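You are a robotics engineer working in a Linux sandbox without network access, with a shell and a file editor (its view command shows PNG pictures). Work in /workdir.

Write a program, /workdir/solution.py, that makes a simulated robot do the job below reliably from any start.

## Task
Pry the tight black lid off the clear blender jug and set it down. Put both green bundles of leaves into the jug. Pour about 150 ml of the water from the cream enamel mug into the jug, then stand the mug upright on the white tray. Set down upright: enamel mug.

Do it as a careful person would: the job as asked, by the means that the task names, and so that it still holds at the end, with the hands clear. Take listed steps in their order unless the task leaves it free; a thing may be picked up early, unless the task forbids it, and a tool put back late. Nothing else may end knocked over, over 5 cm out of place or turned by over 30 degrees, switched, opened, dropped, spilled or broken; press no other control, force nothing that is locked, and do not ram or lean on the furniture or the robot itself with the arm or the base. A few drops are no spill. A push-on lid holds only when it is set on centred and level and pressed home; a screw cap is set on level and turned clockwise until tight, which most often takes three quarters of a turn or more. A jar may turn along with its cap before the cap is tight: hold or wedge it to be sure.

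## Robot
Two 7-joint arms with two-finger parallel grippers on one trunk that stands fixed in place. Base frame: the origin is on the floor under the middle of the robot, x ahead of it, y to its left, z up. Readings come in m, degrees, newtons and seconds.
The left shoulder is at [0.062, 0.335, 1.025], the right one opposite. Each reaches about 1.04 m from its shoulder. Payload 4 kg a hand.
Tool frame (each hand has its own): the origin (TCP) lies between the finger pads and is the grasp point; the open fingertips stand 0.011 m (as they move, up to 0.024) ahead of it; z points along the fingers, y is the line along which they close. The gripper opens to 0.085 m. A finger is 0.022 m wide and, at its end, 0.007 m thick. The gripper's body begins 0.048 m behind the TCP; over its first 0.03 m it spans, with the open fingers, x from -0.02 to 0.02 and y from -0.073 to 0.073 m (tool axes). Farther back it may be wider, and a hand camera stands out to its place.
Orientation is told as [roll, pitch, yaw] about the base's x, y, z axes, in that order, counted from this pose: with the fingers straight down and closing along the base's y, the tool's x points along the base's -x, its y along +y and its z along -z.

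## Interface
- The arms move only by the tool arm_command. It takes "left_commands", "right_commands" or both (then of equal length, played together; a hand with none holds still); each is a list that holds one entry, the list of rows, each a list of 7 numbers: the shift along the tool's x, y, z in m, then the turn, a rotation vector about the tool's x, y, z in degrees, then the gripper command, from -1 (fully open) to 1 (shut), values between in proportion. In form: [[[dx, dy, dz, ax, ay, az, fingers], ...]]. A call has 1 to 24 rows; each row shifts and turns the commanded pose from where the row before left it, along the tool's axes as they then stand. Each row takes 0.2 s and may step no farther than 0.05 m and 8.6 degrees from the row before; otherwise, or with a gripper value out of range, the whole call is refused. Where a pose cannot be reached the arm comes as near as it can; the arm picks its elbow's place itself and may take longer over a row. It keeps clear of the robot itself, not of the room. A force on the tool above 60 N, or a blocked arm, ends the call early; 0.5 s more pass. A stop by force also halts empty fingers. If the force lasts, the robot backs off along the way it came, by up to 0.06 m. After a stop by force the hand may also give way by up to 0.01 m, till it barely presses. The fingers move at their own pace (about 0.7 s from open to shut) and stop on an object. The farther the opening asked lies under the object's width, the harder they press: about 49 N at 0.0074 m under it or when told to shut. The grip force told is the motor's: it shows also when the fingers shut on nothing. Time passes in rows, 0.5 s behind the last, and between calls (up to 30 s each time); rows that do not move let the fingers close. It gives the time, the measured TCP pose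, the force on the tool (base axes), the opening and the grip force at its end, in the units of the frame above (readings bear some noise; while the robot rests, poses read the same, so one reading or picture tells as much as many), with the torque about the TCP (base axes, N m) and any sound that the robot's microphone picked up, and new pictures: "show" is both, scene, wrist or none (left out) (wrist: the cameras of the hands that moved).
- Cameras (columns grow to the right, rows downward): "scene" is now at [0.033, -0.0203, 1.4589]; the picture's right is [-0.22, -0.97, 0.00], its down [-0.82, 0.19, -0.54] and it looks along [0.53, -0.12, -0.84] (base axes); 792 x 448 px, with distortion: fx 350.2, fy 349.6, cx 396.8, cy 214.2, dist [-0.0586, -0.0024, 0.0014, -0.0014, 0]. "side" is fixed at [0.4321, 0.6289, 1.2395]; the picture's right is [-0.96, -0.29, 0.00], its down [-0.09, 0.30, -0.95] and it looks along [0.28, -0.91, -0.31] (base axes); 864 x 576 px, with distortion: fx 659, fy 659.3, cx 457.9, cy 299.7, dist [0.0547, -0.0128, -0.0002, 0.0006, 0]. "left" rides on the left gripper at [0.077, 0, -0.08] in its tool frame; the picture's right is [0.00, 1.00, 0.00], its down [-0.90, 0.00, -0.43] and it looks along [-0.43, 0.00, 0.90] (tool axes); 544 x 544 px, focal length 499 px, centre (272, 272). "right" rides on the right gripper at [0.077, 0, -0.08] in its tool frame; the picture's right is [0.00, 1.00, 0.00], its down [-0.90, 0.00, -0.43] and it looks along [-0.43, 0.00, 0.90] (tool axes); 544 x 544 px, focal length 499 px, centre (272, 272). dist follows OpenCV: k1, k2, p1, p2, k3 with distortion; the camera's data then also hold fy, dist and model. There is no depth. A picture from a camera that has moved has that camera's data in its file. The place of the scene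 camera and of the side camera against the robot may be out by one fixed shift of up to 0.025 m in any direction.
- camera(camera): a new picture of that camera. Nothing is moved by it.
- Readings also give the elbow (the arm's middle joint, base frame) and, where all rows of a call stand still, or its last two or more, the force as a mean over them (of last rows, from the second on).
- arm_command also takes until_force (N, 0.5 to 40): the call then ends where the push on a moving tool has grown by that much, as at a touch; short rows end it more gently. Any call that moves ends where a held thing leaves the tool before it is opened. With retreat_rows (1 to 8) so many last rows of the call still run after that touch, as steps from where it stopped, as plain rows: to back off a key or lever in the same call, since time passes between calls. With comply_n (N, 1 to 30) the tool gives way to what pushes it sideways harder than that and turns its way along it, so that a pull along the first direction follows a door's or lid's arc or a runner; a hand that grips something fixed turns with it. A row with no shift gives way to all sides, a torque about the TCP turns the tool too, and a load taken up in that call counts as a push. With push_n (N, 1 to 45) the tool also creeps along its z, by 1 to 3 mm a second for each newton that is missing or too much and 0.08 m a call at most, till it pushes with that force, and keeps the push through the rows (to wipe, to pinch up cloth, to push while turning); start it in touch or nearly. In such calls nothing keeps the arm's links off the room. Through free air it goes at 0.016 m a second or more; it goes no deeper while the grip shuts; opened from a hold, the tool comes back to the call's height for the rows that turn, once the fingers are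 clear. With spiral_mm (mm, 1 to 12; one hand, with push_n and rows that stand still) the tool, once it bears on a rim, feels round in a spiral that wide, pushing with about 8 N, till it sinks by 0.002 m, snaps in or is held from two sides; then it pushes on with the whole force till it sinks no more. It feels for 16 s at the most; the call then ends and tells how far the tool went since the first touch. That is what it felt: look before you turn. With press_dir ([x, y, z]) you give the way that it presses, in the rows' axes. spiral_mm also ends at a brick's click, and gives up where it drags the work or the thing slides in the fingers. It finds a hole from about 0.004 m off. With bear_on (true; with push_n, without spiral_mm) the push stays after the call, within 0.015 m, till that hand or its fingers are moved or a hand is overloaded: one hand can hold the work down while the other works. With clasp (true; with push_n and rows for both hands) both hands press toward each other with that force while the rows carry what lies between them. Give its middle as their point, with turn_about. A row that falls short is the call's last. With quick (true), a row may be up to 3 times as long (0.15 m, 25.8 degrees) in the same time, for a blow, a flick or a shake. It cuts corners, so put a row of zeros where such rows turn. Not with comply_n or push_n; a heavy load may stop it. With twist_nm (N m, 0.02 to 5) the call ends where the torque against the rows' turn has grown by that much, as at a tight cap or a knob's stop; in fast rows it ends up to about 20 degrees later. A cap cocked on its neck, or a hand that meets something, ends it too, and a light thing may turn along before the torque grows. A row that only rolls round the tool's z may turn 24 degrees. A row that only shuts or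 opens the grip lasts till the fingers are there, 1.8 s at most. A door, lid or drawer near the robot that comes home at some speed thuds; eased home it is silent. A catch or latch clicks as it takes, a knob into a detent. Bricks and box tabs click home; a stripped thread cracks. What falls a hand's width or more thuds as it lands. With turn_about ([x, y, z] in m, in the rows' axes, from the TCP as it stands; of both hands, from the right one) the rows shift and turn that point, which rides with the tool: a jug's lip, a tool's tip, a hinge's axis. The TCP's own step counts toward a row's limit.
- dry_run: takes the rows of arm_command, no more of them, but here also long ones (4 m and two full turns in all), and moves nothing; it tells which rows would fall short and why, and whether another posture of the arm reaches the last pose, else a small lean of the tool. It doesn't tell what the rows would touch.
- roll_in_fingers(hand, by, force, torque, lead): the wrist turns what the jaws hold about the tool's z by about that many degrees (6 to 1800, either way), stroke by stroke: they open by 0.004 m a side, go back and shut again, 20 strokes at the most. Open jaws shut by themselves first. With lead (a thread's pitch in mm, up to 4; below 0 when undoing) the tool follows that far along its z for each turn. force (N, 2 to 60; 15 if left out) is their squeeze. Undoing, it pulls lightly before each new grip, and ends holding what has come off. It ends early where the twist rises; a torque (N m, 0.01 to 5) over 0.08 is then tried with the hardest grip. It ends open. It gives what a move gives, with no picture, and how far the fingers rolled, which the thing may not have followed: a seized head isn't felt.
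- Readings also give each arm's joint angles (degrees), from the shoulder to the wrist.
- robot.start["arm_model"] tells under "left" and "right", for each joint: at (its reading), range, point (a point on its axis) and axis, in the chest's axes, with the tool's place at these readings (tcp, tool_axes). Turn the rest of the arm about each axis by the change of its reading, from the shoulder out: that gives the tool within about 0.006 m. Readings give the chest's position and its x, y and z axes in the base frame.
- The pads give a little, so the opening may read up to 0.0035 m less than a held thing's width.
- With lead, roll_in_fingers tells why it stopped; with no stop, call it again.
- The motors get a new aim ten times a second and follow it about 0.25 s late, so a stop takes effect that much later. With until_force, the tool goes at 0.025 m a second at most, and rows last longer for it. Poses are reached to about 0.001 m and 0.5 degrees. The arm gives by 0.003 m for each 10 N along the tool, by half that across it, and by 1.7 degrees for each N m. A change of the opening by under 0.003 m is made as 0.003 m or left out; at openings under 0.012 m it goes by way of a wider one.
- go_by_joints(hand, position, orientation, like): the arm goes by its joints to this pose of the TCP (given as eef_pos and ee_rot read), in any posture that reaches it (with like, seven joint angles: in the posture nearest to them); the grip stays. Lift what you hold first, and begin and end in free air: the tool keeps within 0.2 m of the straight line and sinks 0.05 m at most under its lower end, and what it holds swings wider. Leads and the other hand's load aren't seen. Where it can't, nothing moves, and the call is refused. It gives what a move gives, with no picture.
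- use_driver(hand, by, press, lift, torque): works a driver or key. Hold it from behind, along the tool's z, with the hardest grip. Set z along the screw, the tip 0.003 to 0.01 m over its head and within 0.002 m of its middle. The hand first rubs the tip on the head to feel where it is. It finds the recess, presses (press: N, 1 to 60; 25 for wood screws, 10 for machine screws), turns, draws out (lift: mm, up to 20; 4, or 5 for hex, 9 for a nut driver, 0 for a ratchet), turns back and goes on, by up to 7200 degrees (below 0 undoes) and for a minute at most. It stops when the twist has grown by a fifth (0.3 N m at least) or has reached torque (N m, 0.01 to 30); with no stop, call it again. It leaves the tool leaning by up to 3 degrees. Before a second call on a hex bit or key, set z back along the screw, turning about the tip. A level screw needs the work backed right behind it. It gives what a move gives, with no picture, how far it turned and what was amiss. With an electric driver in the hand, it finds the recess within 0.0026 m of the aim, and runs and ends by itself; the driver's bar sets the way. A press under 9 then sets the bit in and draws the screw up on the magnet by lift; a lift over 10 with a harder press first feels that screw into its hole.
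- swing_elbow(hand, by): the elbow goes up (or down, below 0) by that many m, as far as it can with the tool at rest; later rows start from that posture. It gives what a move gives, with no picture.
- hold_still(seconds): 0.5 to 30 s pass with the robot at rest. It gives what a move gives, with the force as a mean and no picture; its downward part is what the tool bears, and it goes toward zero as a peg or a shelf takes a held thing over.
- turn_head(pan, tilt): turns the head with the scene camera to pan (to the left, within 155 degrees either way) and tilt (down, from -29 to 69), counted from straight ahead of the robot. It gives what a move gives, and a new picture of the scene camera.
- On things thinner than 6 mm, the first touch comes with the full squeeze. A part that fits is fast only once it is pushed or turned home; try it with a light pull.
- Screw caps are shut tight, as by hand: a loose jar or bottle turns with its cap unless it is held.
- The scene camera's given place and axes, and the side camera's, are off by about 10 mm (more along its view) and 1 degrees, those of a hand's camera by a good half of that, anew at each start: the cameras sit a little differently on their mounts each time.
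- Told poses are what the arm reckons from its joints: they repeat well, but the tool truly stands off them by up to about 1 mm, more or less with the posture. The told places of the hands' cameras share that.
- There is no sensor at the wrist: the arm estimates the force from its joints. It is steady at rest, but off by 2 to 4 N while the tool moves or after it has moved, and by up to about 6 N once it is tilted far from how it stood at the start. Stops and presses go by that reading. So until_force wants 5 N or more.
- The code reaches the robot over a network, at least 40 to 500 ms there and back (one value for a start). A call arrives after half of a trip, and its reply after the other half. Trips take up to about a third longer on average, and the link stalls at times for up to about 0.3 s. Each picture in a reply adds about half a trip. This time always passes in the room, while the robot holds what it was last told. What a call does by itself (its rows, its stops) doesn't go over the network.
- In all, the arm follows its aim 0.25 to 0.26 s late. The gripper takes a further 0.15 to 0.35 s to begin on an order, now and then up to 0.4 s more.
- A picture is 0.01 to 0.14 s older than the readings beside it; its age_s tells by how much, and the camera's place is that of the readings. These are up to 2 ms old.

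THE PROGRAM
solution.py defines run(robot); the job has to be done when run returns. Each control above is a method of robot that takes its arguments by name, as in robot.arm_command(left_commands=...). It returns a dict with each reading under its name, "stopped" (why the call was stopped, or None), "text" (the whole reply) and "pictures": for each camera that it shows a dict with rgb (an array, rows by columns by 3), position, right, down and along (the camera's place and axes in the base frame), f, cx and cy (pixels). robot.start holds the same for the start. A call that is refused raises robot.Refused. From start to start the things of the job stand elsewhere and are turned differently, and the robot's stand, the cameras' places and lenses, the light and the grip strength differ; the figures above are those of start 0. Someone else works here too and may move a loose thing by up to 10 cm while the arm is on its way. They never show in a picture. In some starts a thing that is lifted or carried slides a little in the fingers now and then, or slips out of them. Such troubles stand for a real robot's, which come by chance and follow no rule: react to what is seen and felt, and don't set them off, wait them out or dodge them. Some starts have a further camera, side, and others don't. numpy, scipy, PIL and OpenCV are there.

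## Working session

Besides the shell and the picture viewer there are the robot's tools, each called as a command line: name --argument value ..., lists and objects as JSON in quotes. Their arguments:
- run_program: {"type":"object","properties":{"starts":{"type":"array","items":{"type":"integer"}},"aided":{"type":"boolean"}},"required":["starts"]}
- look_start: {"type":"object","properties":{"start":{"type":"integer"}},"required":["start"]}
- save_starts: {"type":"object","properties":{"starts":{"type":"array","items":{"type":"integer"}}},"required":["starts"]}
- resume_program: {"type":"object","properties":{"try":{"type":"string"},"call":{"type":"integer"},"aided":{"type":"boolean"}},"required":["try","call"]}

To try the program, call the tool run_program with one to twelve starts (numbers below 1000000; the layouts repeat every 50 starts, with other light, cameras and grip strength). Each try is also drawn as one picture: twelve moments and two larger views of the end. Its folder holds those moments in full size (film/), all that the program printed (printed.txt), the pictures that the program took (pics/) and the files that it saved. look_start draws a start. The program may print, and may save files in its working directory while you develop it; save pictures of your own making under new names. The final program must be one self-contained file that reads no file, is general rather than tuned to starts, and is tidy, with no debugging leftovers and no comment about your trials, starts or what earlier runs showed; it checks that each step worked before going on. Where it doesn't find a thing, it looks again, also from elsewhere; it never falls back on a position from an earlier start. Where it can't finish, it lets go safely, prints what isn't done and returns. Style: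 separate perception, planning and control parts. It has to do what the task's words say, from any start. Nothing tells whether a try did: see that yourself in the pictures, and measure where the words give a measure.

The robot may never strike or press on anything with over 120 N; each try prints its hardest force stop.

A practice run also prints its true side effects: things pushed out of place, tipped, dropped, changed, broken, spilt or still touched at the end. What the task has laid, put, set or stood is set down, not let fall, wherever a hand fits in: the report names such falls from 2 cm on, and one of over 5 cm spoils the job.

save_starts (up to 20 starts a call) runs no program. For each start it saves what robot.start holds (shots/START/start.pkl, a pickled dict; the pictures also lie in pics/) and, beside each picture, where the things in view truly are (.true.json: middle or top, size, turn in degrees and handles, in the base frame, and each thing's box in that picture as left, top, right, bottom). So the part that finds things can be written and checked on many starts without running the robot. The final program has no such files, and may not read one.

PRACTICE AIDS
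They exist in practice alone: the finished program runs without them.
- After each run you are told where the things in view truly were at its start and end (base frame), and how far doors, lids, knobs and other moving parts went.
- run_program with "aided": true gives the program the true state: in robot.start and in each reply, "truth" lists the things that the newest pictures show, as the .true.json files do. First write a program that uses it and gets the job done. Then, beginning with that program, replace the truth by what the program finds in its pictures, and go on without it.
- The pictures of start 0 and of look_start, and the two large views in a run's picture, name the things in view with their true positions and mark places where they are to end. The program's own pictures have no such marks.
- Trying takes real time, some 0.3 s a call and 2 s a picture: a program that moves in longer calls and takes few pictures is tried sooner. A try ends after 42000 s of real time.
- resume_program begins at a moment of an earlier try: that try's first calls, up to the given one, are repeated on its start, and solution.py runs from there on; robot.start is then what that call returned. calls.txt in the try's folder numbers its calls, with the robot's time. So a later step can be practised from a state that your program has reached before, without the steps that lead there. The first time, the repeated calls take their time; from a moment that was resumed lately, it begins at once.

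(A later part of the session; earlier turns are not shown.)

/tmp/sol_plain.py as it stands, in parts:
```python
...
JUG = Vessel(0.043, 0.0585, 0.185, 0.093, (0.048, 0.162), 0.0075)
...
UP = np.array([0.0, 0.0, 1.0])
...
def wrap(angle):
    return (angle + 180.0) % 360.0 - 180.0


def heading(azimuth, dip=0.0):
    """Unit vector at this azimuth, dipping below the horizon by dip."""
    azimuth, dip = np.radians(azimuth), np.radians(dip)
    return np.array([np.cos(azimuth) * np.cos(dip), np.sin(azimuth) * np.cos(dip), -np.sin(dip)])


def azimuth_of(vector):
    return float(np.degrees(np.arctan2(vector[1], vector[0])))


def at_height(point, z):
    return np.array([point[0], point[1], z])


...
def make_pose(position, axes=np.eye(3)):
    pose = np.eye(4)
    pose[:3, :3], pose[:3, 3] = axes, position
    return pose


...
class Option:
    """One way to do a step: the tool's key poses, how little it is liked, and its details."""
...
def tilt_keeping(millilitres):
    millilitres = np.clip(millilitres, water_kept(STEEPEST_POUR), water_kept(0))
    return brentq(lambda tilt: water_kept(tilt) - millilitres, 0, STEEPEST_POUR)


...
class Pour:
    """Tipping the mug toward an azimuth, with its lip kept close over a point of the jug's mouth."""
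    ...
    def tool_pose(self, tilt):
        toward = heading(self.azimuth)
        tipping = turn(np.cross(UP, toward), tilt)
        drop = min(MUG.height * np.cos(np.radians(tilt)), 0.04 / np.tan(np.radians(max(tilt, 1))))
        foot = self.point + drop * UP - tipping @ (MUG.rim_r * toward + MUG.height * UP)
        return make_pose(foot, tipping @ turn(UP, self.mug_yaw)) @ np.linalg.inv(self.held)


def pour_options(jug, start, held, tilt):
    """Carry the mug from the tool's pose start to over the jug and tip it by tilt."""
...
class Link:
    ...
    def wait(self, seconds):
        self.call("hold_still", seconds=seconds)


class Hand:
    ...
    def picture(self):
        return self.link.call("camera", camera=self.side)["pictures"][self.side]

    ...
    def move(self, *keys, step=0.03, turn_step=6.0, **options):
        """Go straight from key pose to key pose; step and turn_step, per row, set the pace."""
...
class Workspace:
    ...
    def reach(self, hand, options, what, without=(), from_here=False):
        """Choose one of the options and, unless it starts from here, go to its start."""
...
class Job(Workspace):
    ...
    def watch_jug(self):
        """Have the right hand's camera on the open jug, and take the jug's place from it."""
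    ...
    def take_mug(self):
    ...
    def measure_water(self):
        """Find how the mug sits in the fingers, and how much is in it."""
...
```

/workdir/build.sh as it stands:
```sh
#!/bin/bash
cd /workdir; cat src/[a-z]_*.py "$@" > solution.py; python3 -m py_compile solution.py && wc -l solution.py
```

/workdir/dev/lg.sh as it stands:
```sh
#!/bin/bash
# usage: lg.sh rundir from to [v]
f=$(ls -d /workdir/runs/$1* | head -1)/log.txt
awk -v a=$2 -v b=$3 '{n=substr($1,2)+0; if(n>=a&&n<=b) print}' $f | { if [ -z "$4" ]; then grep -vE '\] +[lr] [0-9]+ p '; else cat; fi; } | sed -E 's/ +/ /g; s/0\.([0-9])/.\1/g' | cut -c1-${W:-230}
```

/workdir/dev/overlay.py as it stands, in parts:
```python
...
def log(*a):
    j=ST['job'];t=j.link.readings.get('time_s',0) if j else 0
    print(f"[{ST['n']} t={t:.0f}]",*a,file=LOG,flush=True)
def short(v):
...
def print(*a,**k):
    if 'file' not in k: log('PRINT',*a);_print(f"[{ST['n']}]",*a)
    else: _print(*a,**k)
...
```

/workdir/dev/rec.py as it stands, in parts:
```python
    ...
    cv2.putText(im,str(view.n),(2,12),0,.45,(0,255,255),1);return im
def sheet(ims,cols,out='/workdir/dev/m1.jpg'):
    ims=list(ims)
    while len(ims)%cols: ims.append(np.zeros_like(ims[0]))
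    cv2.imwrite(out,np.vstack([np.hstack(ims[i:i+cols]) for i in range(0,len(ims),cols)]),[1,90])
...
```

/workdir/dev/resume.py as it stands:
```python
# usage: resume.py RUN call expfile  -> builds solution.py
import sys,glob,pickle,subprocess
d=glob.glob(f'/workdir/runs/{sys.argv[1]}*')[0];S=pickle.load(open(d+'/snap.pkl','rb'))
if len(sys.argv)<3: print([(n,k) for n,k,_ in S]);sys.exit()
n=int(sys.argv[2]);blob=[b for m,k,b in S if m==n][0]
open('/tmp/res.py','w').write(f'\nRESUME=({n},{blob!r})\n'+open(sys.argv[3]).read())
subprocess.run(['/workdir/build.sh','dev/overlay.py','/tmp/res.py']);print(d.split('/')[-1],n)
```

```bash
cd /workdir && ls runs/016_start9 runs/016_start9/film runs/016_start9/pics | head -90; python3 dev/resume.py 016_start9; W=200 dev/lg.sh 016_start9 156 260 v | head -100
```

```text
runs/016_start9:
calls.txt
film
film.png
log.txt
pics
printed.txt
rec.pkl
snap.pkl
solution.py

runs/016_start9/film:
00_0s.png
01_26s.png
02_50s.png
03_78s.png
04_107s.png
05_135s.png
06_176s.png
07_220s.png
08_279s.png
09_350s.png
10_436s.png
11_534s.png

runs/016_start9/pics:
000_left.json
000_left.png
000_right.json
000_right.png
000_scene.json
000_scene.png
000_side.json
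000_side.png
007_right.json
007_right.png
009_right.json
009_right.png
011_right.json
011_right.png
017_left.json
017_left.png
019_left.json
019_left.png
021_left.json
021_left.png
022_scene.json
022_scene.png
027_right.json
027_right.png
030_left.json
030_left.png
032_right.json
032_right.png
035_left.json
035_left.png
042_left.json
042_left.png
044_scene.json
044_scene.png
046_left.json
046_left.png
051_right.json
051_right.png
056_right.json
056_right.png
073_right.json
073_right.png
080_right.json
080_right.png
093_right.json
093_right.png
096_right.json
096_right.png
115_right.json
115_right.png
121_right.json
121_right.png
127_right.json
127_right.png
133_right.json
133_right.png
138_left.json
138_left.png
141_left.json
141_left.png
156_right.json
156_right.png
164_right.json
164_right.png
[(0, 'survey'), (37, 'pry_lid'), (42, 'carry_jug'), (85, 'set_lid_down'), (102, 'load_bundle'), (107, 'take_bundle'), (132, 'load_bundle'), (134, 'take_bundle'), (156, 'pour_water'), (173, 'take_mug'), (204, 'stand_mug'), (210, 'return_jug'), (218, 'carry_jug')]
[156 t=338] l 12 p [ .5823 -.2076 1.0968] F [-.9, -.1, -.7] open .0539 gap .0544 .0 
[156 t=338] == pour_water
[157 t=338] travel [right, a place to look from] -> plan c=.19 [P(.442,-.374,1.097 x@45 z@45/24)] q=[-53. 11. 0. 123. -67. 80. 134.] None cpu .0
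[158 t=338] find_rim [view158, JUG, [ .5921 -.2245 .76 ]] -> [[ .5922 -.2247 .76 ], .4125]
[159 t=342] travel [right, a place to look from] -> plan c=.21 [P(.578,-.280,1.123 x@75 z@75/64)] q=[-10. 24. 0. 67. -26. 86. 86.] None cpu .0
[160 t=342] find_rim [view160, JUG, [ .5922 -.2247 .76 ]] -> [[ .5937 -.2254 .76 ], .5665]
[160 t=342] find_handle [JUG, [[view160, [ .5937 -.2254 .76 ]]]] -> [118, .126]
[161 t=346] travel [right, a place to look from] -> plan c=1.18 [P(.454,-.365,1.059 x@45 z@45/28)] q=[-48. 12. 0. 125. -67. 72. 134.] None cpu .0
[162 t=346] find_handle [JUG, [[view160, [ .5937 -.2254 .76 ]], [view162, [ .5937 -.2254 .76 ]]]] -> [118, .3143]
[166 t=363] travel [right, a place to look from] -> plan c=1.52 [P(.422,-.126,1.059 x@-30 z@-30/28)] q=[ 69. 19. 0. 115. 63. 77. -133.] None cpu .0
[167 t=363] find_handle [JUG, [[view160, [ .5937 -.2254 .76 ]], [view162, [ .5937 -.2254 .76 ]], [view167, [ .5937 -.2254 .76 ]]]] -> [117, 1.139]
[168 t=363] find_leaves [[view158, view168], P(.594,-.225,.760 x@117 z@0/-90)] -> arr(662, 3)
[172 t=380] travel [right, a place to look from] -> plan c=1.02 [P(.444,-.375,1.097 x@45 z@45/24)] q=[-53. 11. 0. 123. -67. 80. 134.] None cpu .0
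[173 t=380] find_rim [view173, JUG, [ .5937 -.2254 .76 ]] -> [[ .5925 -.2244 .76 ], .418]
[173 t=380] == take_mug
[174 t=382] l 1 p [ .582 -.2082 1.0977] F [-.7, .1, 2.1] open .0850 gap .0853 .0 
[175 t=385] travel [left, a place to look from] -> plan c=.55 [P(.585,.341,1.003 x@90 z@90/64)] q=[ 14. 35. 0. 72. 26. 81. -109.] None cpu .0
[176 t=385] find_rim [view176, MUG, [.5846 .3969 .76 ]] -> [[.5835 .3966 .76 ], .8638]
[176 t=385] find_handle [MUG, [[view176, [.5835 .3966 .76 ]]]] -> [93, .6317]
[177 t=387] l 1 p [.5843 .3409 1.0032] F [-.2, -.4, 1.1] open .0850 gap .0853 .1 
[178 t=390] travel [left, the mug] -> plan c=.51 [P(.581,.311,.835 x@88 z@88/15), P(.583,.393,.813 x@88 z@88/15)] q=[ 44. 74. 26. 69. 38. 84. -135.] None cpu 1.1
[179 t=390] find_rim [view179, MUG, [.5835 .3966 .76 ]] -> [[.5838 .3965 .76 ], .6398]
[180 t=391] l 1 p [.5807 .3107 .8351] F [-1.0, 1.7, .5] open .0850 gap .0853 .1 
[181 t=395] l 17 p [.5836 .3934 .8131] F [-.6, -1.3, -.8] open .0850 gap .0853 .0 
[182 t=397] l 1 p [.5836 .3931 .8131] F [-.4, -1.0, -.3] open .0670 gap .0792 46.7 
[183 t=398] TRUTH enamel cup [ .583 .409 .825 94. 0. ]
[183 t=398] l 5 p [.5833 .3931 .8331] F [1.3, 2.1, -3.2] open .0670 gap .0792 46.8 
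[185 t=400] fit_held_mug [view185, P(.583,.397,.780 x@93 z@61/-90)] -> [P(.584,.396,.779 x@93 z@-81/-89), .5807]
[185 t=400] find_water [view185, P(.584,.396,.779 x@93 z@-81/-89)] -> [202.1, .1362]
[185 t=400] measure_water [] -> 202.1 cpu .9
[185 t=400] reach pour plan c=2.06 [P(.584,.393,.833 x@88 z@88/15), P(.584,.393,1.019 x@88 z@88/15), P(.580,-.165,1.019 x@-14 z@-15/16), P(.578,-.153,1.031 x@-54 z@-6/25), P(.577,-.151,1.007 x@-63 z@6
[186 t=408] TRUTH enamel cup [ .59 .246 1.01 64. 0. ]
[186 t=408] l 24 p [.5822 .2315 1.0184] F [.9, 2.3, -3.6] open .0670 gap .0792 46.8 
[187 t=413] TRUTH enamel cup [ .597 -.122 1.01 -1. 1. ]
[187 t=413] l 24 p [ .5804 -.1207 1.0174] F [-2.2, 2.0, -1.8] open .0670 gap .0792 46.4 
[188 t=414] TRUTH enamel cup [ .596 -.168 1.009 -9. 1. ]
[188 t=414] l 3 p [ .5803 -.1646 1.0175] F [-2.1, 2.6, -1.2] open .0670 gap .0792 47.7 
[189 t=414] find_rim [view189, JUG, [ .5925 -.2244 .76 ]] -> [[ .5924 -.2247 .76 ], .4458]
[190 t=420] TRUTH enamel cup [ .592 -.146 .997 -3. 48. ]
[190 t=420] l 24 p [ .5777 -.1511 1.0063] F [-1.9, 1.7, -1.4] open .0670 gap .0792 46.8 
[191 t=425] TRUTH enamel cup [ .592 -.147 .997 1. 62. ]
[191 t=425] l 24 p [ .5782 -.1543 1.0051] F [-1.1, 1.0, -1.2] open .0670 gap .0792 47.2 
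[192 t=427] l 4 p [ .5787 -.1552 1.0046] F [-1.4, 1.5, -.8] open .0670 gap .0792 46.9 
[194 t=434] TRUTH enamel cup [ .596 -.168 1.01 -9. 1. ]
[194 t=434] l 16 p [ .5798 -.1652 1.0182] F [-2.1, 1.7, -.9] open .0670 gap .0792 46.9 
[196 t=436] fit_held_mug [view196, P(.582,-.166,.964 x@-10 z@-24/-90)] -> [P(.585,-.164,.963 x@-10 z@-124/-89), .6362]
[196 t=436] find_water [view196, P(.585,-.164,.963 x@-10 z@-124/-89)] -> [107.5, .1583]
[196 t=436] measure_water [] -> 107.5 cpu .8
[197 t=436] find_rim [view197, JUG, [ .5925 -.2244 .76 ]] -> [[ .5922 -.2251 .76 ], .4147]
[198 t=443] TRUTH enamel cup [ .589 -.149 .997 1. 59. ]
[198 t=443] l 24 p [ .5754 -.1561 1.0053] F [-1.8, -.2, -1.7] open .0670 gap .0792 46.6 
[199 t=448] TRUTH enamel cup [ .59 -.153 .997 6. 73. ]
[199 t=448] l 24 p [ .5768 -.1617 1.0046] F [-2.8, 1.8, -1.5] open .0670 gap .0792 47.3 
[200 t=449] l 2 p [ .5768 -.1625 1.0046] F [-1.8, .3, -.9] open .0670 gap .0792 46.6 
[202 t=456] TRUTH enamel cup [ .594 -.169 1.011 -9. 1. ]
[202 t=456] l 16 p [ .5777 -.1659 1.0187] F [-2.7, 1.7, .5] open .0670 gap .0792 47.1 
[204 t=458] fit_held_mug [view204, P(.583,-.166,.964 x@-10 z@35/-90)] -> [P(.581,-.165,.964 x@-10 z@-52/-89), .6383]
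[204 t=458] find_water [view204, P(.581,-.165,.964 x@-10 z@-52/-89)] -> [56.77, .1301]
[204 t=458] measure_water [] -> 56.77 cpu .8
[204 t=458] PRINT Poured about 145 ml.
[204 t=458] == stand_mug
[204 t=458] reach the tray plan c=1.82 [P(.577,-.167,1.020 x@-12 z@-15/16), P(.577,-.167,1.020 x@-12 z@-15/16), P(.691,.156,1.020 x@50 z@45/16), P(.691,.156,.830 x@50 z@45/16), P(.643,.109,.849 x@50 z
[205 t=465] TRUTH enamel cup [ .703 .169 1.011 51. 2. ]
[205 t=465] l 24 p [.6921 .1564 1.019 ] F [-.1, .7, -.2] open .0670 gap .0792 46.6 
[206 t=468] TRUTH enamel cup [ .703 .168 .821 51. 1. ]
[206 t=468] l 13 p [.6926 .1564 .8292] F [-.4, .7, .0] open .0670 gap .0792 47.6 
[207 t=470] TRUTH enamel cup [ .703 .169 .815 51. 1. ]
[207 t=470] l 2 p [.6921 .1567 .8234] F [-.1, 1.8, .0] open .0670 gap .0792 47.2 
[208 t=472] TRUTH enamel cup [ .703 .169 .81 51. 1. ]
[208 t=472] l 22 p [.6924 .1573 .8177] F [-1.6, 1.8, 2.1] open .0670 gap .0792 47.5 stopped in row 7 (left hand): the force on the tool changed by as much as was asked; the commanded pose now lies on 
[209 t=473] l 1 p [.6924 .1573 .8176] F [-1.5, 1.8, 2.0] open .0850 gap .0853 .0 
[210 t=475] l 6 p [.6441 .1093 .8366] F [-1.4, 1.7, 1.4] open .0850 gap .0853 .0 
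[210 t=475] == return_jug
[213 t=486] travel [left, its resting place] -> plan c=.79 [P(.240,.900,1.080 x@72 z@72/45)] q=[-73. 13. -0. 102. -2. 19. 2.] None cpu .6
[214 t=487] travel [right, a place to look from] -> plan c=.52 [P(.443,-.374,1.097 x@45 z@45/24)] q=[-53. 11. 0. 123. -67. 80. 134.] None cpu .0
[215 t=487] find_rim [view215, JUG, [ .5925 -.2244 .76 ]] -> [[ .5914 -.2256 .76 ], .3354]
[216 t=491] travel [right, a place to look from] -> plan c=.53 [P(.563,-.275,1.123 x@60 z@60/64)] q=[ -8. 17. 0. 78. -25. 76. 73.] None cpu .0
[217 t=491] find_rim [view217, JUG, [ .5914 -.2256 .76 ]] -> [[ .5932 -.2264 .76 ], .576]
[217 t=491] find_handle [JUG, [[view217, [ .5932 -.2264 .76 ]]]] -> [119, .3943]
[218 t=491] find_leaves [[view215, view218], P(.593,-.226,.760 x@119 z@0/-90)] -> arr(760, 3)
[218 t=491] == carry_jug
[221 t=500] travel [right, the jug] -> plan c=.48 [P(.565,-.163,1.015 x@2 z@-13/69), P(.589,-.169,.949 x@2 z@-13/69), P(.589,-.169,.957 x@2 z@-13/69), P(.632,-.189,.957 x@-28 z@-42/69), P(.669,-.222,.
[222 t=502] r 1 p [ .5648 -.1629 1.0143] F [.5, 1.5, 1.2] open .0600 gap .0598 .1 
[223 t=502] find_rim [view223, JUG, [ .5932 -.2264 .76 ]] -> [[ .5939 -.2241 .76 ], .2799]
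[224 t=504] r 1 p [ .5647 -.1629 1.0142] F [.4, 1.4, 1.2] open .0200 gap .0201 .0 
[225 t=505] r 1 p [ .5651 -.1609 1.0145] F [.8, 1.2, .8] open .0200 gap .0201 .0 
[226 t=508] r 14 p [ .589 -.1667 .9489] F [2.6, .4, -.5] open .0200 gap .0201 .0 
[227 t=510] TRUTH blender jug [ .581 -.203 .853 115. 0. ] bundle [ .593 -.253 .856 -48. 80. ]
[227 t=510] r 1 p [ .589 -.167 .9488] F [1.9, .2, -.4] open .0000 gap .0061 46.6 
[228 t=511] TRUTH blender jug [ .582 -.203 .861 115. 0. ] bundle [ .578 -.207 .857 178. 119. ] bundle [ .593 -.253 .864 -48. 80. ]
[228 t=511] r 1 p [ .5899 -.167 .9569] F [1.7, .3, -4.6] open .0000 gap .0061 46.0 
[229 t=513] TRUTH blender jug [ .609 -.215 .861 86. 0. ] bundle [ .603 -.217 .857 149. 120. ] bundle [ .594 -.264 .863 -81. 80. ]
[229 t=513] r 8 p [ .6322 -.1881 .9571] F [1.6, .6, -6.2] open .0000 gap .0061 46.7 
[230 t=515] TRUTH blender jug [ .636 -.234 .86 56. 1. ] bundle [ .63 -.233 .856 120. 120. ] bundle [ .599 -.269 .863 -112. 80. ]
[230 t=515] r 8 p [ .669 -.2217 .9573] F [.0, 1.2, -3.5] open .0000 gap .0061 46.3 
[231 t=516] r 1 p [ .6696 -.2219 .9551] F [.2, .8, -4.9] open .0000 gap .0061 46.5 
[232 t=518] TRUTH blender jug [ .636 -.234 .853 56. 0. ] bundle [ .63 -.232 .849 119. 120. ] bundle [ .599 -.269 .856 -110. 80. ]
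[232 t=518] r 22 p [ .6691 -.2217 .9495] F [.9, 1.4, -3.9] open .0000 gap .0061 46.0 stopped in row 8 (right hand): the force on the tool changed by as much as was asked; the commanded pose now lies o
[233 t=519] r 1 p [ .6692 -.2217 .9498] F [.6, .4, 1.6] open .0200 gap .0201 .1 
[234 t=521] r 6 p [ .6614 -.1982 1.0159] F [.6, .9, 1.6] open .0200 gap .0201 .0 
```

View /workdir/start0/pics/000_side.png

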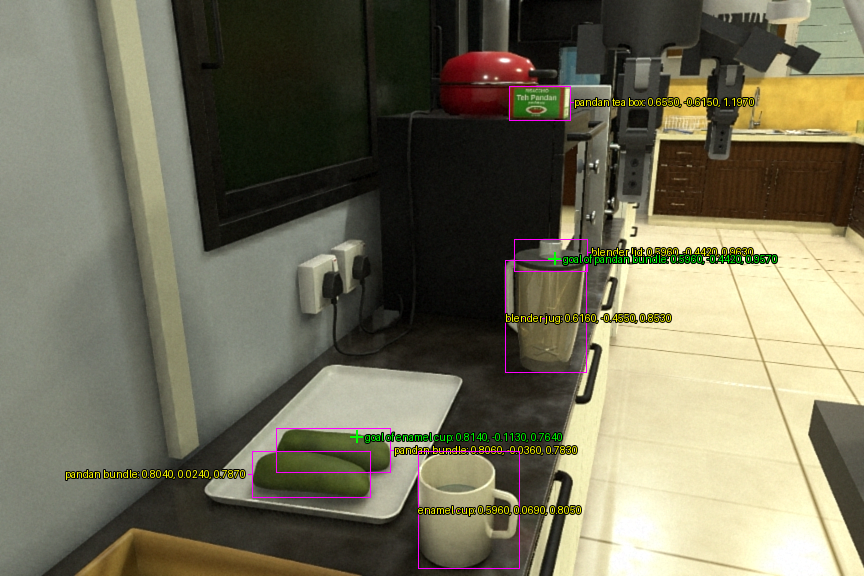

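```bash
cd /workdir && cat > dev/x2.py <<'EOF'
def experiment(job):
    hand,world=job.left,job.world
    job.watch_jug()
    job.take_mug()
    amount=job.measure_water()
    to_keep=max(amount-150,0)
    plan=job.reach(hand,pour_options(world.jug,hand.aim,hand.held,tilt_keeping(to_keep)+4),'pour',from_here=True)
    pour=plan.detail;log(short(pour))
    hand.move(*plan.keys[1:3],step=0.015,turn_step=3)
    brim,tilt=max(tilt_keeping(amount)-8,4),tilt_keeping(to_keep)
    hand.move(*map(pour.tool_pose,np.arange(0,brim,4)))
    A=np.arange(brim,tilt,0.6)
    for part in np.array_split(A,6):
        hand.move(*map(pour.tool_pose,part));job.right.picture();log('pic',part[-1])
    job.link.wait(2.5);job.right.picture()
    hand.move(*map(pour.tool_pose,np.linspace(tilt,0,16)))
    print(amount,tilt,to_keep,job.measure_water());job.right.picture()
EOF
python3 dev/resume.py 016_start9 102 dev/x2.py
```

```text
2054 solution.py
016_start9 102
```

resume_program --try "016_start9" --call 102 --aided true

```text
start 9: the program ran to its end; ended at 302 s after 42 calls; force stops 0; side effects: spilled 11 ml or g; blender jug was pushed out of place; enamel cup is still touched; something was spilt; picture: runs/023_start9/film.png
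truly, at the start (base frame, m): blender jug middle [0.635, -0.24, 0.853], turned 61.0 degrees; pandan bundle middle [0.673, 0.232, 0.787], turned -172.0 degrees; pandan bundle middle [0.678, 0.172, 0.783], turned -164.0 degrees; enamel cup middle [0.582, 0.41, 0.805], turned 94.0 degrees; draining tray top [0.691, 0.096, 0.764], turned -172.0 degrees; blender lid middle [0.623, -0.261, 0.963], turned 61.0 degrees; pandan tea box middle [0.655, -0.515, 1.197], turned 0.0 degrees; blender rotor middle [0.623, -0.261, 0.783], turned to 0.0 degrees (shut 0.0, open 360.0)
truly, at the end (base frame, m): blender jug middle [0.583, -0.207, 0.853], turned 119.0 degrees; pandan bundle middle [0.673, 0.232, 0.787], turned -172.0 degrees; pandan bundle middle [0.678, 0.172, 0.783], turned -164.0 degrees; enamel cup middle [0.594, -0.166, 1.023], turned -1.0 degrees; draining tray top [0.691, 0.096, 0.764], turned -172.0 degrees; blender rotor middle [0.594, -0.227, 0.783], turned to 0.0 degrees (shut 0.0, open 360.0); pandan tea box middle [0.655, -0.515, 1.197], turned 0.0 degrees; blender lid middle [0.78, -0.28, 0.778], turned 119.0 degrees; oven door middle [0.608, -0.696, 0.981], turned to 0.0 degrees (shut 0.0, open 88.0); draining tray middle [0.691, 0.096, 0.768], turned -172.0 degrees; waffle maker plug middle [0.968, -0.25, 0.901], turned -90.0 degrees; waffle maker cord middle [0.898, -0.419, 0.942]; waffle maker socket switch middle [0.97, -0.281, 0.926], turned to -7.0 degrees (shut -7.0, open 7.0); waffle maker middle [0.775, -0.63, 1.204], turned -90.0 degrees; waffle maker lid middle [0.778, -0.63, 1.251], turned to -0.0 degrees (shut 0.0, open 95.0)
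truly, parts that move: blender rotor turns from 0 (shut) to 360 (open) degrees: 0 at the start, 0 to 0 on the way, 0 at the end; oven door turns from 0 (shut) to 88 (open) degrees: 0 at the start, 0 to 0 on the way, 0 at the end; waffle maker lid turns from 0 (shut) to 95 (open) degrees: -0 at the start, -0 to -0 on the way, -0 at the end; sideboard top drawer slides from 0 (shut) to 280 (open) mm: 0 at the start, 0 to 0 on the way, 0 at the end; waffle maker socket switch turns from -7 (shut) to 7 (open) degrees: -7 at the start, -7 to -7 on the way, -7 at the end; oven socket switch turns from -7 (shut) to 7 (open) degrees: 7 at the start, 7 to 7 on the way, 7 at the end; far sideboard door turns from 0 (shut) to 92 (open) degrees: 0 at the start, 0 to 0 on the way, 0 at the end
[143] 201.27932804137524 72.7832944461709 51.27932804137524 68.81344548423085
```

```bash
cd /workdir && W=170 dev/lg.sh 023_start9 118 150 v | grep -v TRUTH; ls runs/023_start9/pics | grep png; cat > dev/pm.py <<'EOF'
# usage: pm.py RUN glob cols size [x0 y0 x1 y1] -> dev/m1.jpg
import sys,glob,cv2,numpy as np
d=glob.glob(f'/workdir/runs/{sys.argv[1]}*')[0]
fs=sorted(sum([glob.glob(f'{d}/pics/{g}.png') for g in sys.argv[2].split(',')],[]))
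cols,size=int(sys.argv[3]),int(sys.argv[4]);ims=[]
for f in fs:
    im=cv2.imread(f)
    if len(sys.argv)>5:
        x0,y0,x1,y1=map(int,sys.argv[5:9]);im=im[y0:y1,x0:x1]
    im=cv2.resize(im,(size,int(size*(ims[0].shape[0]/size if ims else im.shape[0]/im.shape[1])+.5)),interpolation=cv2.INTER_AREA)
    cv2.putText(im,f.split('/')[-1][:-4],(2,12),0,.45,(0,255,255),1);ims.append(im)
while len(ims)%cols: ims.append(np.zeros_like(ims[0]))
cv2.imwrite('/workdir/dev/m1.jpg',np.vstack([np.hstack(ims[i:i+cols]) for i in range(0,len(ims),cols)]),[1,90]);print(len(fs))
EOF
python3 dev/pm.py 023_start9 '1[2-9]?_right,0[2-9]?_right' 4 400
```

```text
[118 t=254] l 18 p [.5825 .3949 .8125] F [-.7, .2, .1] open .0850 gap .0853 .2 
[119 t=255] l 1 p [.5824 .3946 .8125] F [-.6, .0, .1] open .0670 gap .0775 46.4 
[120 t=257] l 5 p [.5822 .3953 .8331] F [.4, 1.6, -3.8] open .0670 gap .0775 45.5 
[122 t=259] fit_held_mug [view122, P(.583,.399,.780 x@93 z@80/-90)] -> [P(.582,.399,.780 x@93 z@-49/-89), .57]
[122 t=259] find_water [view122, P(.582,.399,.780 x@93 z@-49/-89)] -> [201.3, .1317]
[122 t=259] measure_water [] -> 201.3 cpu .9
[122 t=259] reach pour plan c=2.46 [P(.583,.395,.833 x@80 z@80/15), P(.583,.395,1.030 x@80 z@80/15), P(.578,-.165,1.030 x@-12 z@-15/16), P(.576,-.153,1.043 x@-53 z@-7/25)
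[122 t=259] pour az-80 pt[ .588 -.2053 .977 ]
[123 t=266] l 24 p [.5812 .248 1.0296] F [.0, 1.7, -3.2] open .0670 gap .0775 46.2 
[124 t=272] l 24 p [ .5785 -.1058 1.0301] F [-2.9, 2.0, -1.6] open .0670 gap .0775 46.1 
[125 t=273] l 4 p [ .5779 -.1641 1.0295] F [-3.3, 1.5, -1.5] open .0670 gap .0775 46.0 
[126 t=276] l 10 p [ .5755 -.1507 1.0269] F [-2.0, 2.3, -2.2] open .0670 gap .0775 46.1 
[127 t=278] l 10 p [ .5756 -.1507 1.0204] F [-1.8, .4, -2.7] open .0670 gap .0775 46.5 
[128 t=278] pic 44.77723670365319
[129 t=281] l 10 p [ .5763 -.1511 1.0185] F [-3.1, .7, -1.3] open .0670 gap .0775 46.1 
[130 t=281] pic 5.7772367036532
[131 t=284] l 9 p [ .5762 -.1528 1.018 ] F [-1.6, 1.0, -2.6] open .0670 gap .0775 46.6 
[132 t=284] pic 56.177236703653215
[133 t=286] l 9 p [ .576 -.1544 1.0179] F [-1.2, 1.0, -1.0] open .0670 gap .0775 46.0 
[134 t=286] pic 61.57723670365323
[135 t=289] l 9 p [ .5767 -.1558 1.0177] F [-1.4, 2.1, -1.5] open .0670 gap .0775 46.4 
[136 t=289] pic 66.97723670365323
[137 t=292] l 9 p [ .5773 -.158 1.0177] F [-1.7, .2, -.8] open .0670 gap .0775 45.7 
[138 t=292] pic 72.37723670365325
[141 t=299] l 16 p [ .5782 -.1646 1.03 ] F [-3.0, 3.2, -.3] open .0670 gap .0775 45.5 
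[143 t=301] fit_held_mug [view143, P(.581,-.166,.977 x@-2 z@147/-90)] -> [P(.582,-.165,.977 x@-2 z@147/-90), .6001]
[143 t=301] find_water [view143, P(.582,-.165,.977 x@-2 z@147/-90)] -> [68.81, .1491]
[143 t=301] measure_water [] -> 68.81 cpu .9
[143 t=301] PRINT 201.27932804137524 72.7832944461709 51.27932804137524 68.81344548423085
[144 t=301] cpu total 6.732488942000001
130_right.png
136_right.png
141_left.png
147_left.png
153_left.png
160_right.png
163_right.png
165_right.png
167_right.png
169_right.png
171_right.png
173_right.png
177_left.png
178_right.png
10
```

View /workdir/dev/m1.jpg

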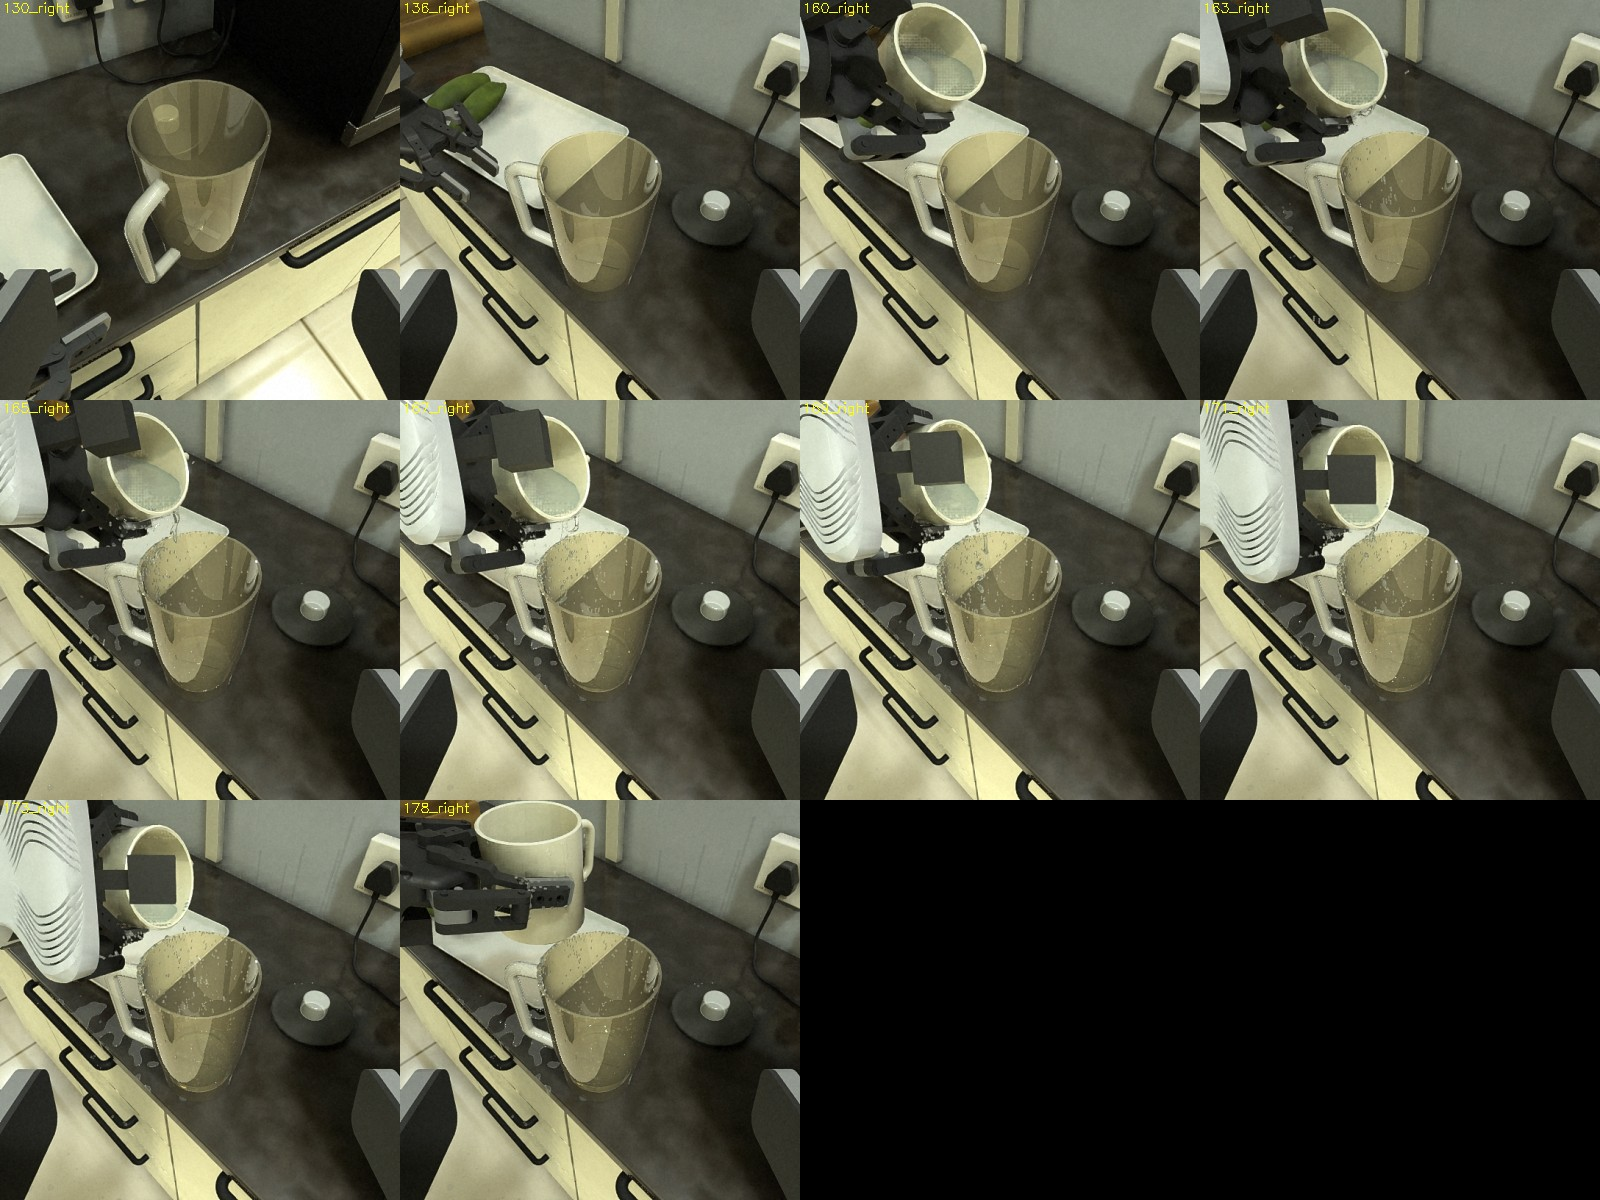

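```bash
cd /workdir && python3 - <<'EOF'
import cv2,numpy as np
ims=[]
for n in (163,165,167,169,171,173):
    im=cv2.imread(f'runs/023_start9/pics/{n}_right.png')[90:290,110:330]
    im=np.clip((im/255.)**0.7*255,0,255).astype(np.uint8)
    ims.append(cv2.resize(im,None,fx=2.4,fy=2.4,interpolation=cv2.INTER_CUBIC))
cv2.imwrite('dev/m1.jpg',np.vstack([np.hstack(ims[:3]),np.hstack(ims[3:])]),[1,92])
EOF
```

```text
(no output)
```

View /workdir/dev/m1.jpg

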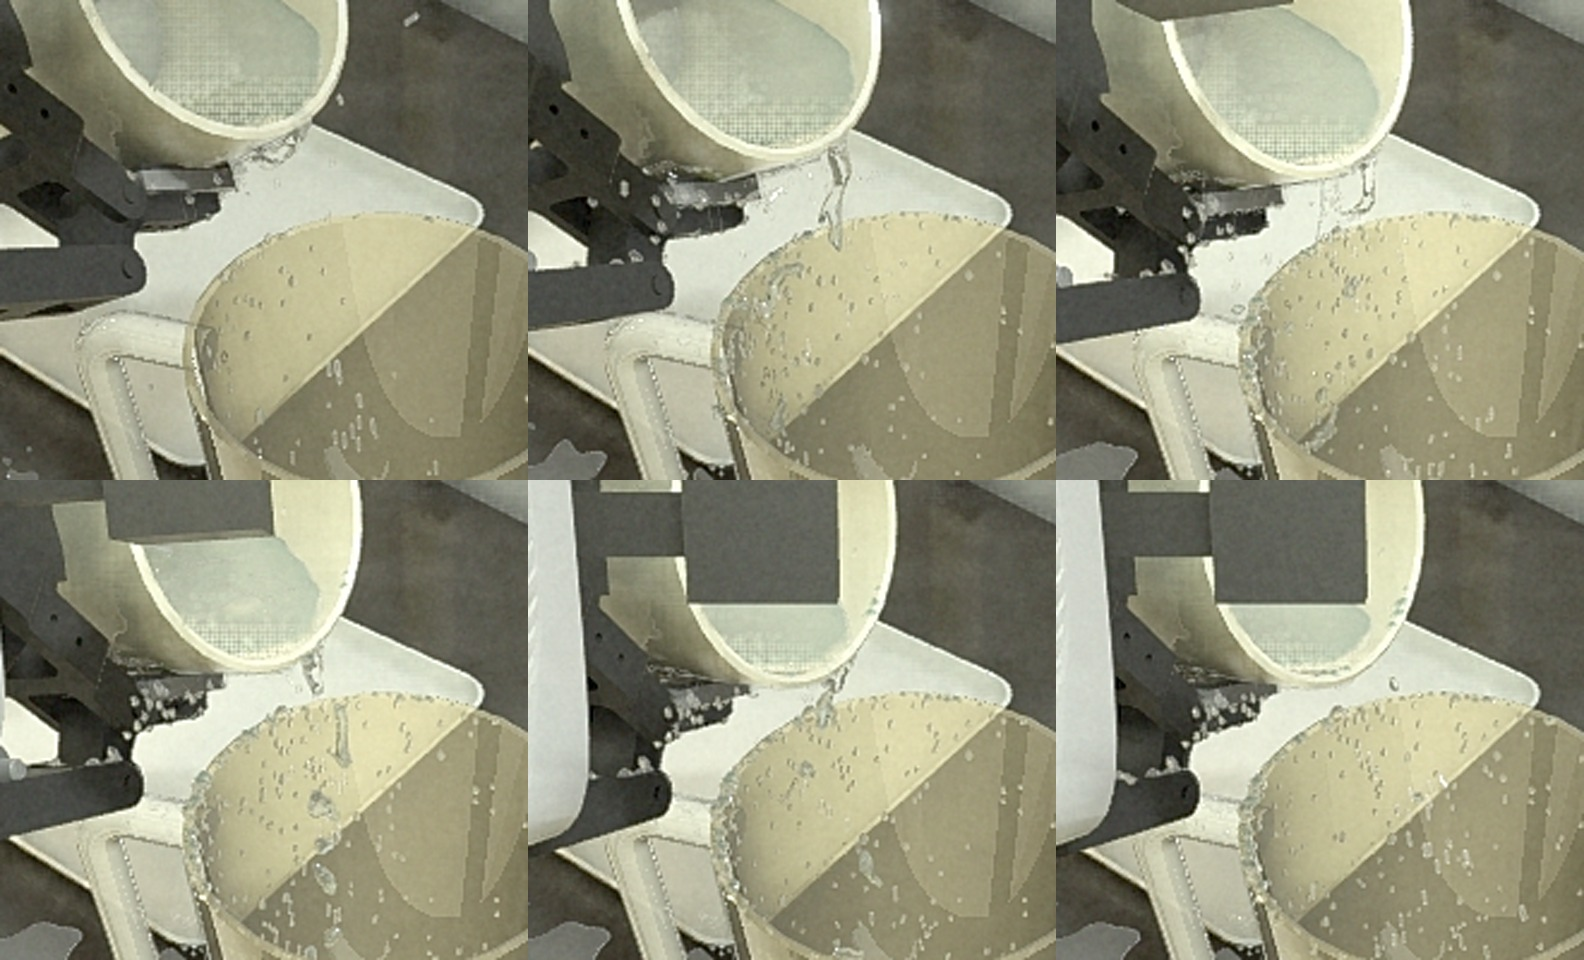

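```bash
cd /workdir && cat > dev/x2.py <<'EOF'
LIP,RATE,LIPS=0.02,0.6,(90,-90,65,-65,35,-35,0)
def pour_options(jug, start, held, tilt):
    mug, options = start @ held, []
    pointing = azimuth_of(np.cross(UP, start[:3, 1]))
    handle = azimuth_of(mug[:3, 0]) - pointing
    for azimuth, lip, height in itertools.product(range(-105, 31, 15), LIPS,(0.004,0.01, 0.02, 0.032, 0.045, 0.06)):
        point = jug[:3, 3] + LIP * heading(azimuth + lip) + (JUG.height + height) * UP
        pour = Pour(point, azimuth + lip, azimuth + handle, held)
        keys = [pour.tool_pose(angle) for angle in (0, 25, 50, max(tilt, 51))]
        raised = make_pose(at_height(start[:3, 3], max(start[2, 3], keys[0][2, 3])), start[:3, :3])
        if abs(wrap(lip - handle)) > 50:
            options.append(Option([start, raised, *keys], 30 * height, pour))
    return options
def experiment(job):
    hand,world=job.left,job.world
    job.watch_jug()
    job.take_mug()
    amount=job.measure_water()
    to_keep=max(amount-150,0)
    plan=job.reach(hand,pour_options(world.jug,hand.aim,hand.held,tilt_keeping(to_keep)+4),'pour',from_here=True)
    pour=plan.detail;print(short(pour),short(plan.keys[2]))
    hand.move(*plan.keys[1:3],step=0.015,turn_step=3)
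    brim,tilt=max(tilt_keeping(amount)-8,4),tilt_keeping(to_keep)
    hand.move(*map(pour.tool_pose,np.arange(0,brim,4)))
    A=np.arange(brim,tilt,RATE)
    for part in np.array_split(A,6 if RATE<1 else 2):
        hand.move(*map(pour.tool_pose,part));job.right.picture();log('pic',part[-1])
    job.link.wait(2.5);job.right.picture()
    hand.move(*map(pour.tool_pose,np.linspace(tilt,0,16)))
    print(amount,tilt,to_keep,job.measure_water());job.right.picture()
EOF
python3 dev/resume.py 016_start9 102 dev/x2.py
```

```text
2067 solution.py
016_start9 102
```

resume_program --try "016_start9" --call 102 --aided true

```text
start 9: the program ran to its end; ended at 303 s after 42 calls; force stops 0; side effects: blender jug was pushed out of place; enamel cup is still touched; picture: runs/024_start9/film.png
truly, at the start (base frame, m): blender jug middle [0.635, -0.24, 0.853], turned 61.0 degrees; pandan bundle middle [0.673, 0.232, 0.787], turned -172.0 degrees; pandan bundle middle [0.678, 0.172, 0.783], turned -164.0 degrees; enamel cup middle [0.582, 0.41, 0.805], turned 94.0 degrees; draining tray top [0.691, 0.096, 0.764], turned -172.0 degrees; blender lid middle [0.623, -0.261, 0.963], turned 61.0 degrees; pandan tea box middle [0.655, -0.515, 1.197], turned 0.0 degrees; blender rotor middle [0.623, -0.261, 0.783], turned to 0.0 degrees (shut 0.0, open 360.0)
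truly, at the end (base frame, m): blender jug middle [0.583, -0.207, 0.853], turned 119.0 degrees; pandan bundle middle [0.673, 0.232, 0.787], turned -172.0 degrees; pandan bundle middle [0.678, 0.172, 0.783], turned -164.0 degrees; enamel cup middle [0.603, -0.206, 1.01], turned -1.0 degrees; draining tray top [0.691, 0.096, 0.764], turned -172.0 degrees; blender rotor middle [0.594, -0.227, 0.783], turned to 0.0 degrees (shut 0.0, open 360.0); pandan tea box middle [0.655, -0.515, 1.197], turned 0.0 degrees; blender lid middle [0.78, -0.28, 0.778], turned 119.0 degrees; oven door middle [0.608, -0.696, 0.981], turned to 0.0 degrees (shut 0.0, open 88.0); waffle maker cord middle [0.898, -0.419, 0.942]; waffle maker plug middle [0.968, -0.25, 0.901], turned -90.0 degrees; waffle maker socket switch middle [0.97, -0.281, 0.926], turned to -7.0 degrees (shut -7.0, open 7.0); draining tray middle [0.691, 0.096, 0.768], turned -172.0 degrees; oven plug middle [0.968, -0.37, 0.901], turned -90.0 degrees; waffle maker middle [0.775, -0.63, 1.204], turned -90.0 degrees; oven socket switch middle [0.97, -0.401, 0.926], turned to 7.0 degrees (shut -7.0, open 7.0)
truly, parts that move: blender rotor turns from 0 (shut) to 360 (open) degrees: 0 at the start, 0 to 0 on the way, 0 at the end; sideboard top drawer slides from 0 (shut) to 280 (open) mm: 0 at the start, 0 to 0 on the way, 0 at the end; oven door turns from 0 (shut) to 88 (open) degrees: 0 at the start, 0 to 0 on the way, 0 at the end; waffle maker lid turns from 0 (shut) to 95 (open) degrees: -0 at the start, -0 to -0 on the way, -0 at the end; far sideboard door turns from 0 (shut) to 92 (open) degrees: 0 at the start, 0 to 0 on the way, 0 at the end; waffle maker socket switch turns from -7 (shut) to 7 (open) degrees: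 -7 at the start, -7 to -7 on the way, -7 at the end; oven socket switch turns from -7 (shut) to 7 (open) degrees: 7 at the start, 7 to 7 on the way, 7 at the end
[122] pour az-80 pt[ 0.5955 -0.2448  0.965 ] P(0.585,-0.204,1.019 x@-13 z@-15/16)
[143] 202.13949610992813 72.59011501549517 52.13949610992813 70.53378162133663
```

```bash
cd /workdir; python3 dev/pm.py 024_start9 '1[6-9]?_right' 4 400 20 40 400 440
```

```text
8
```

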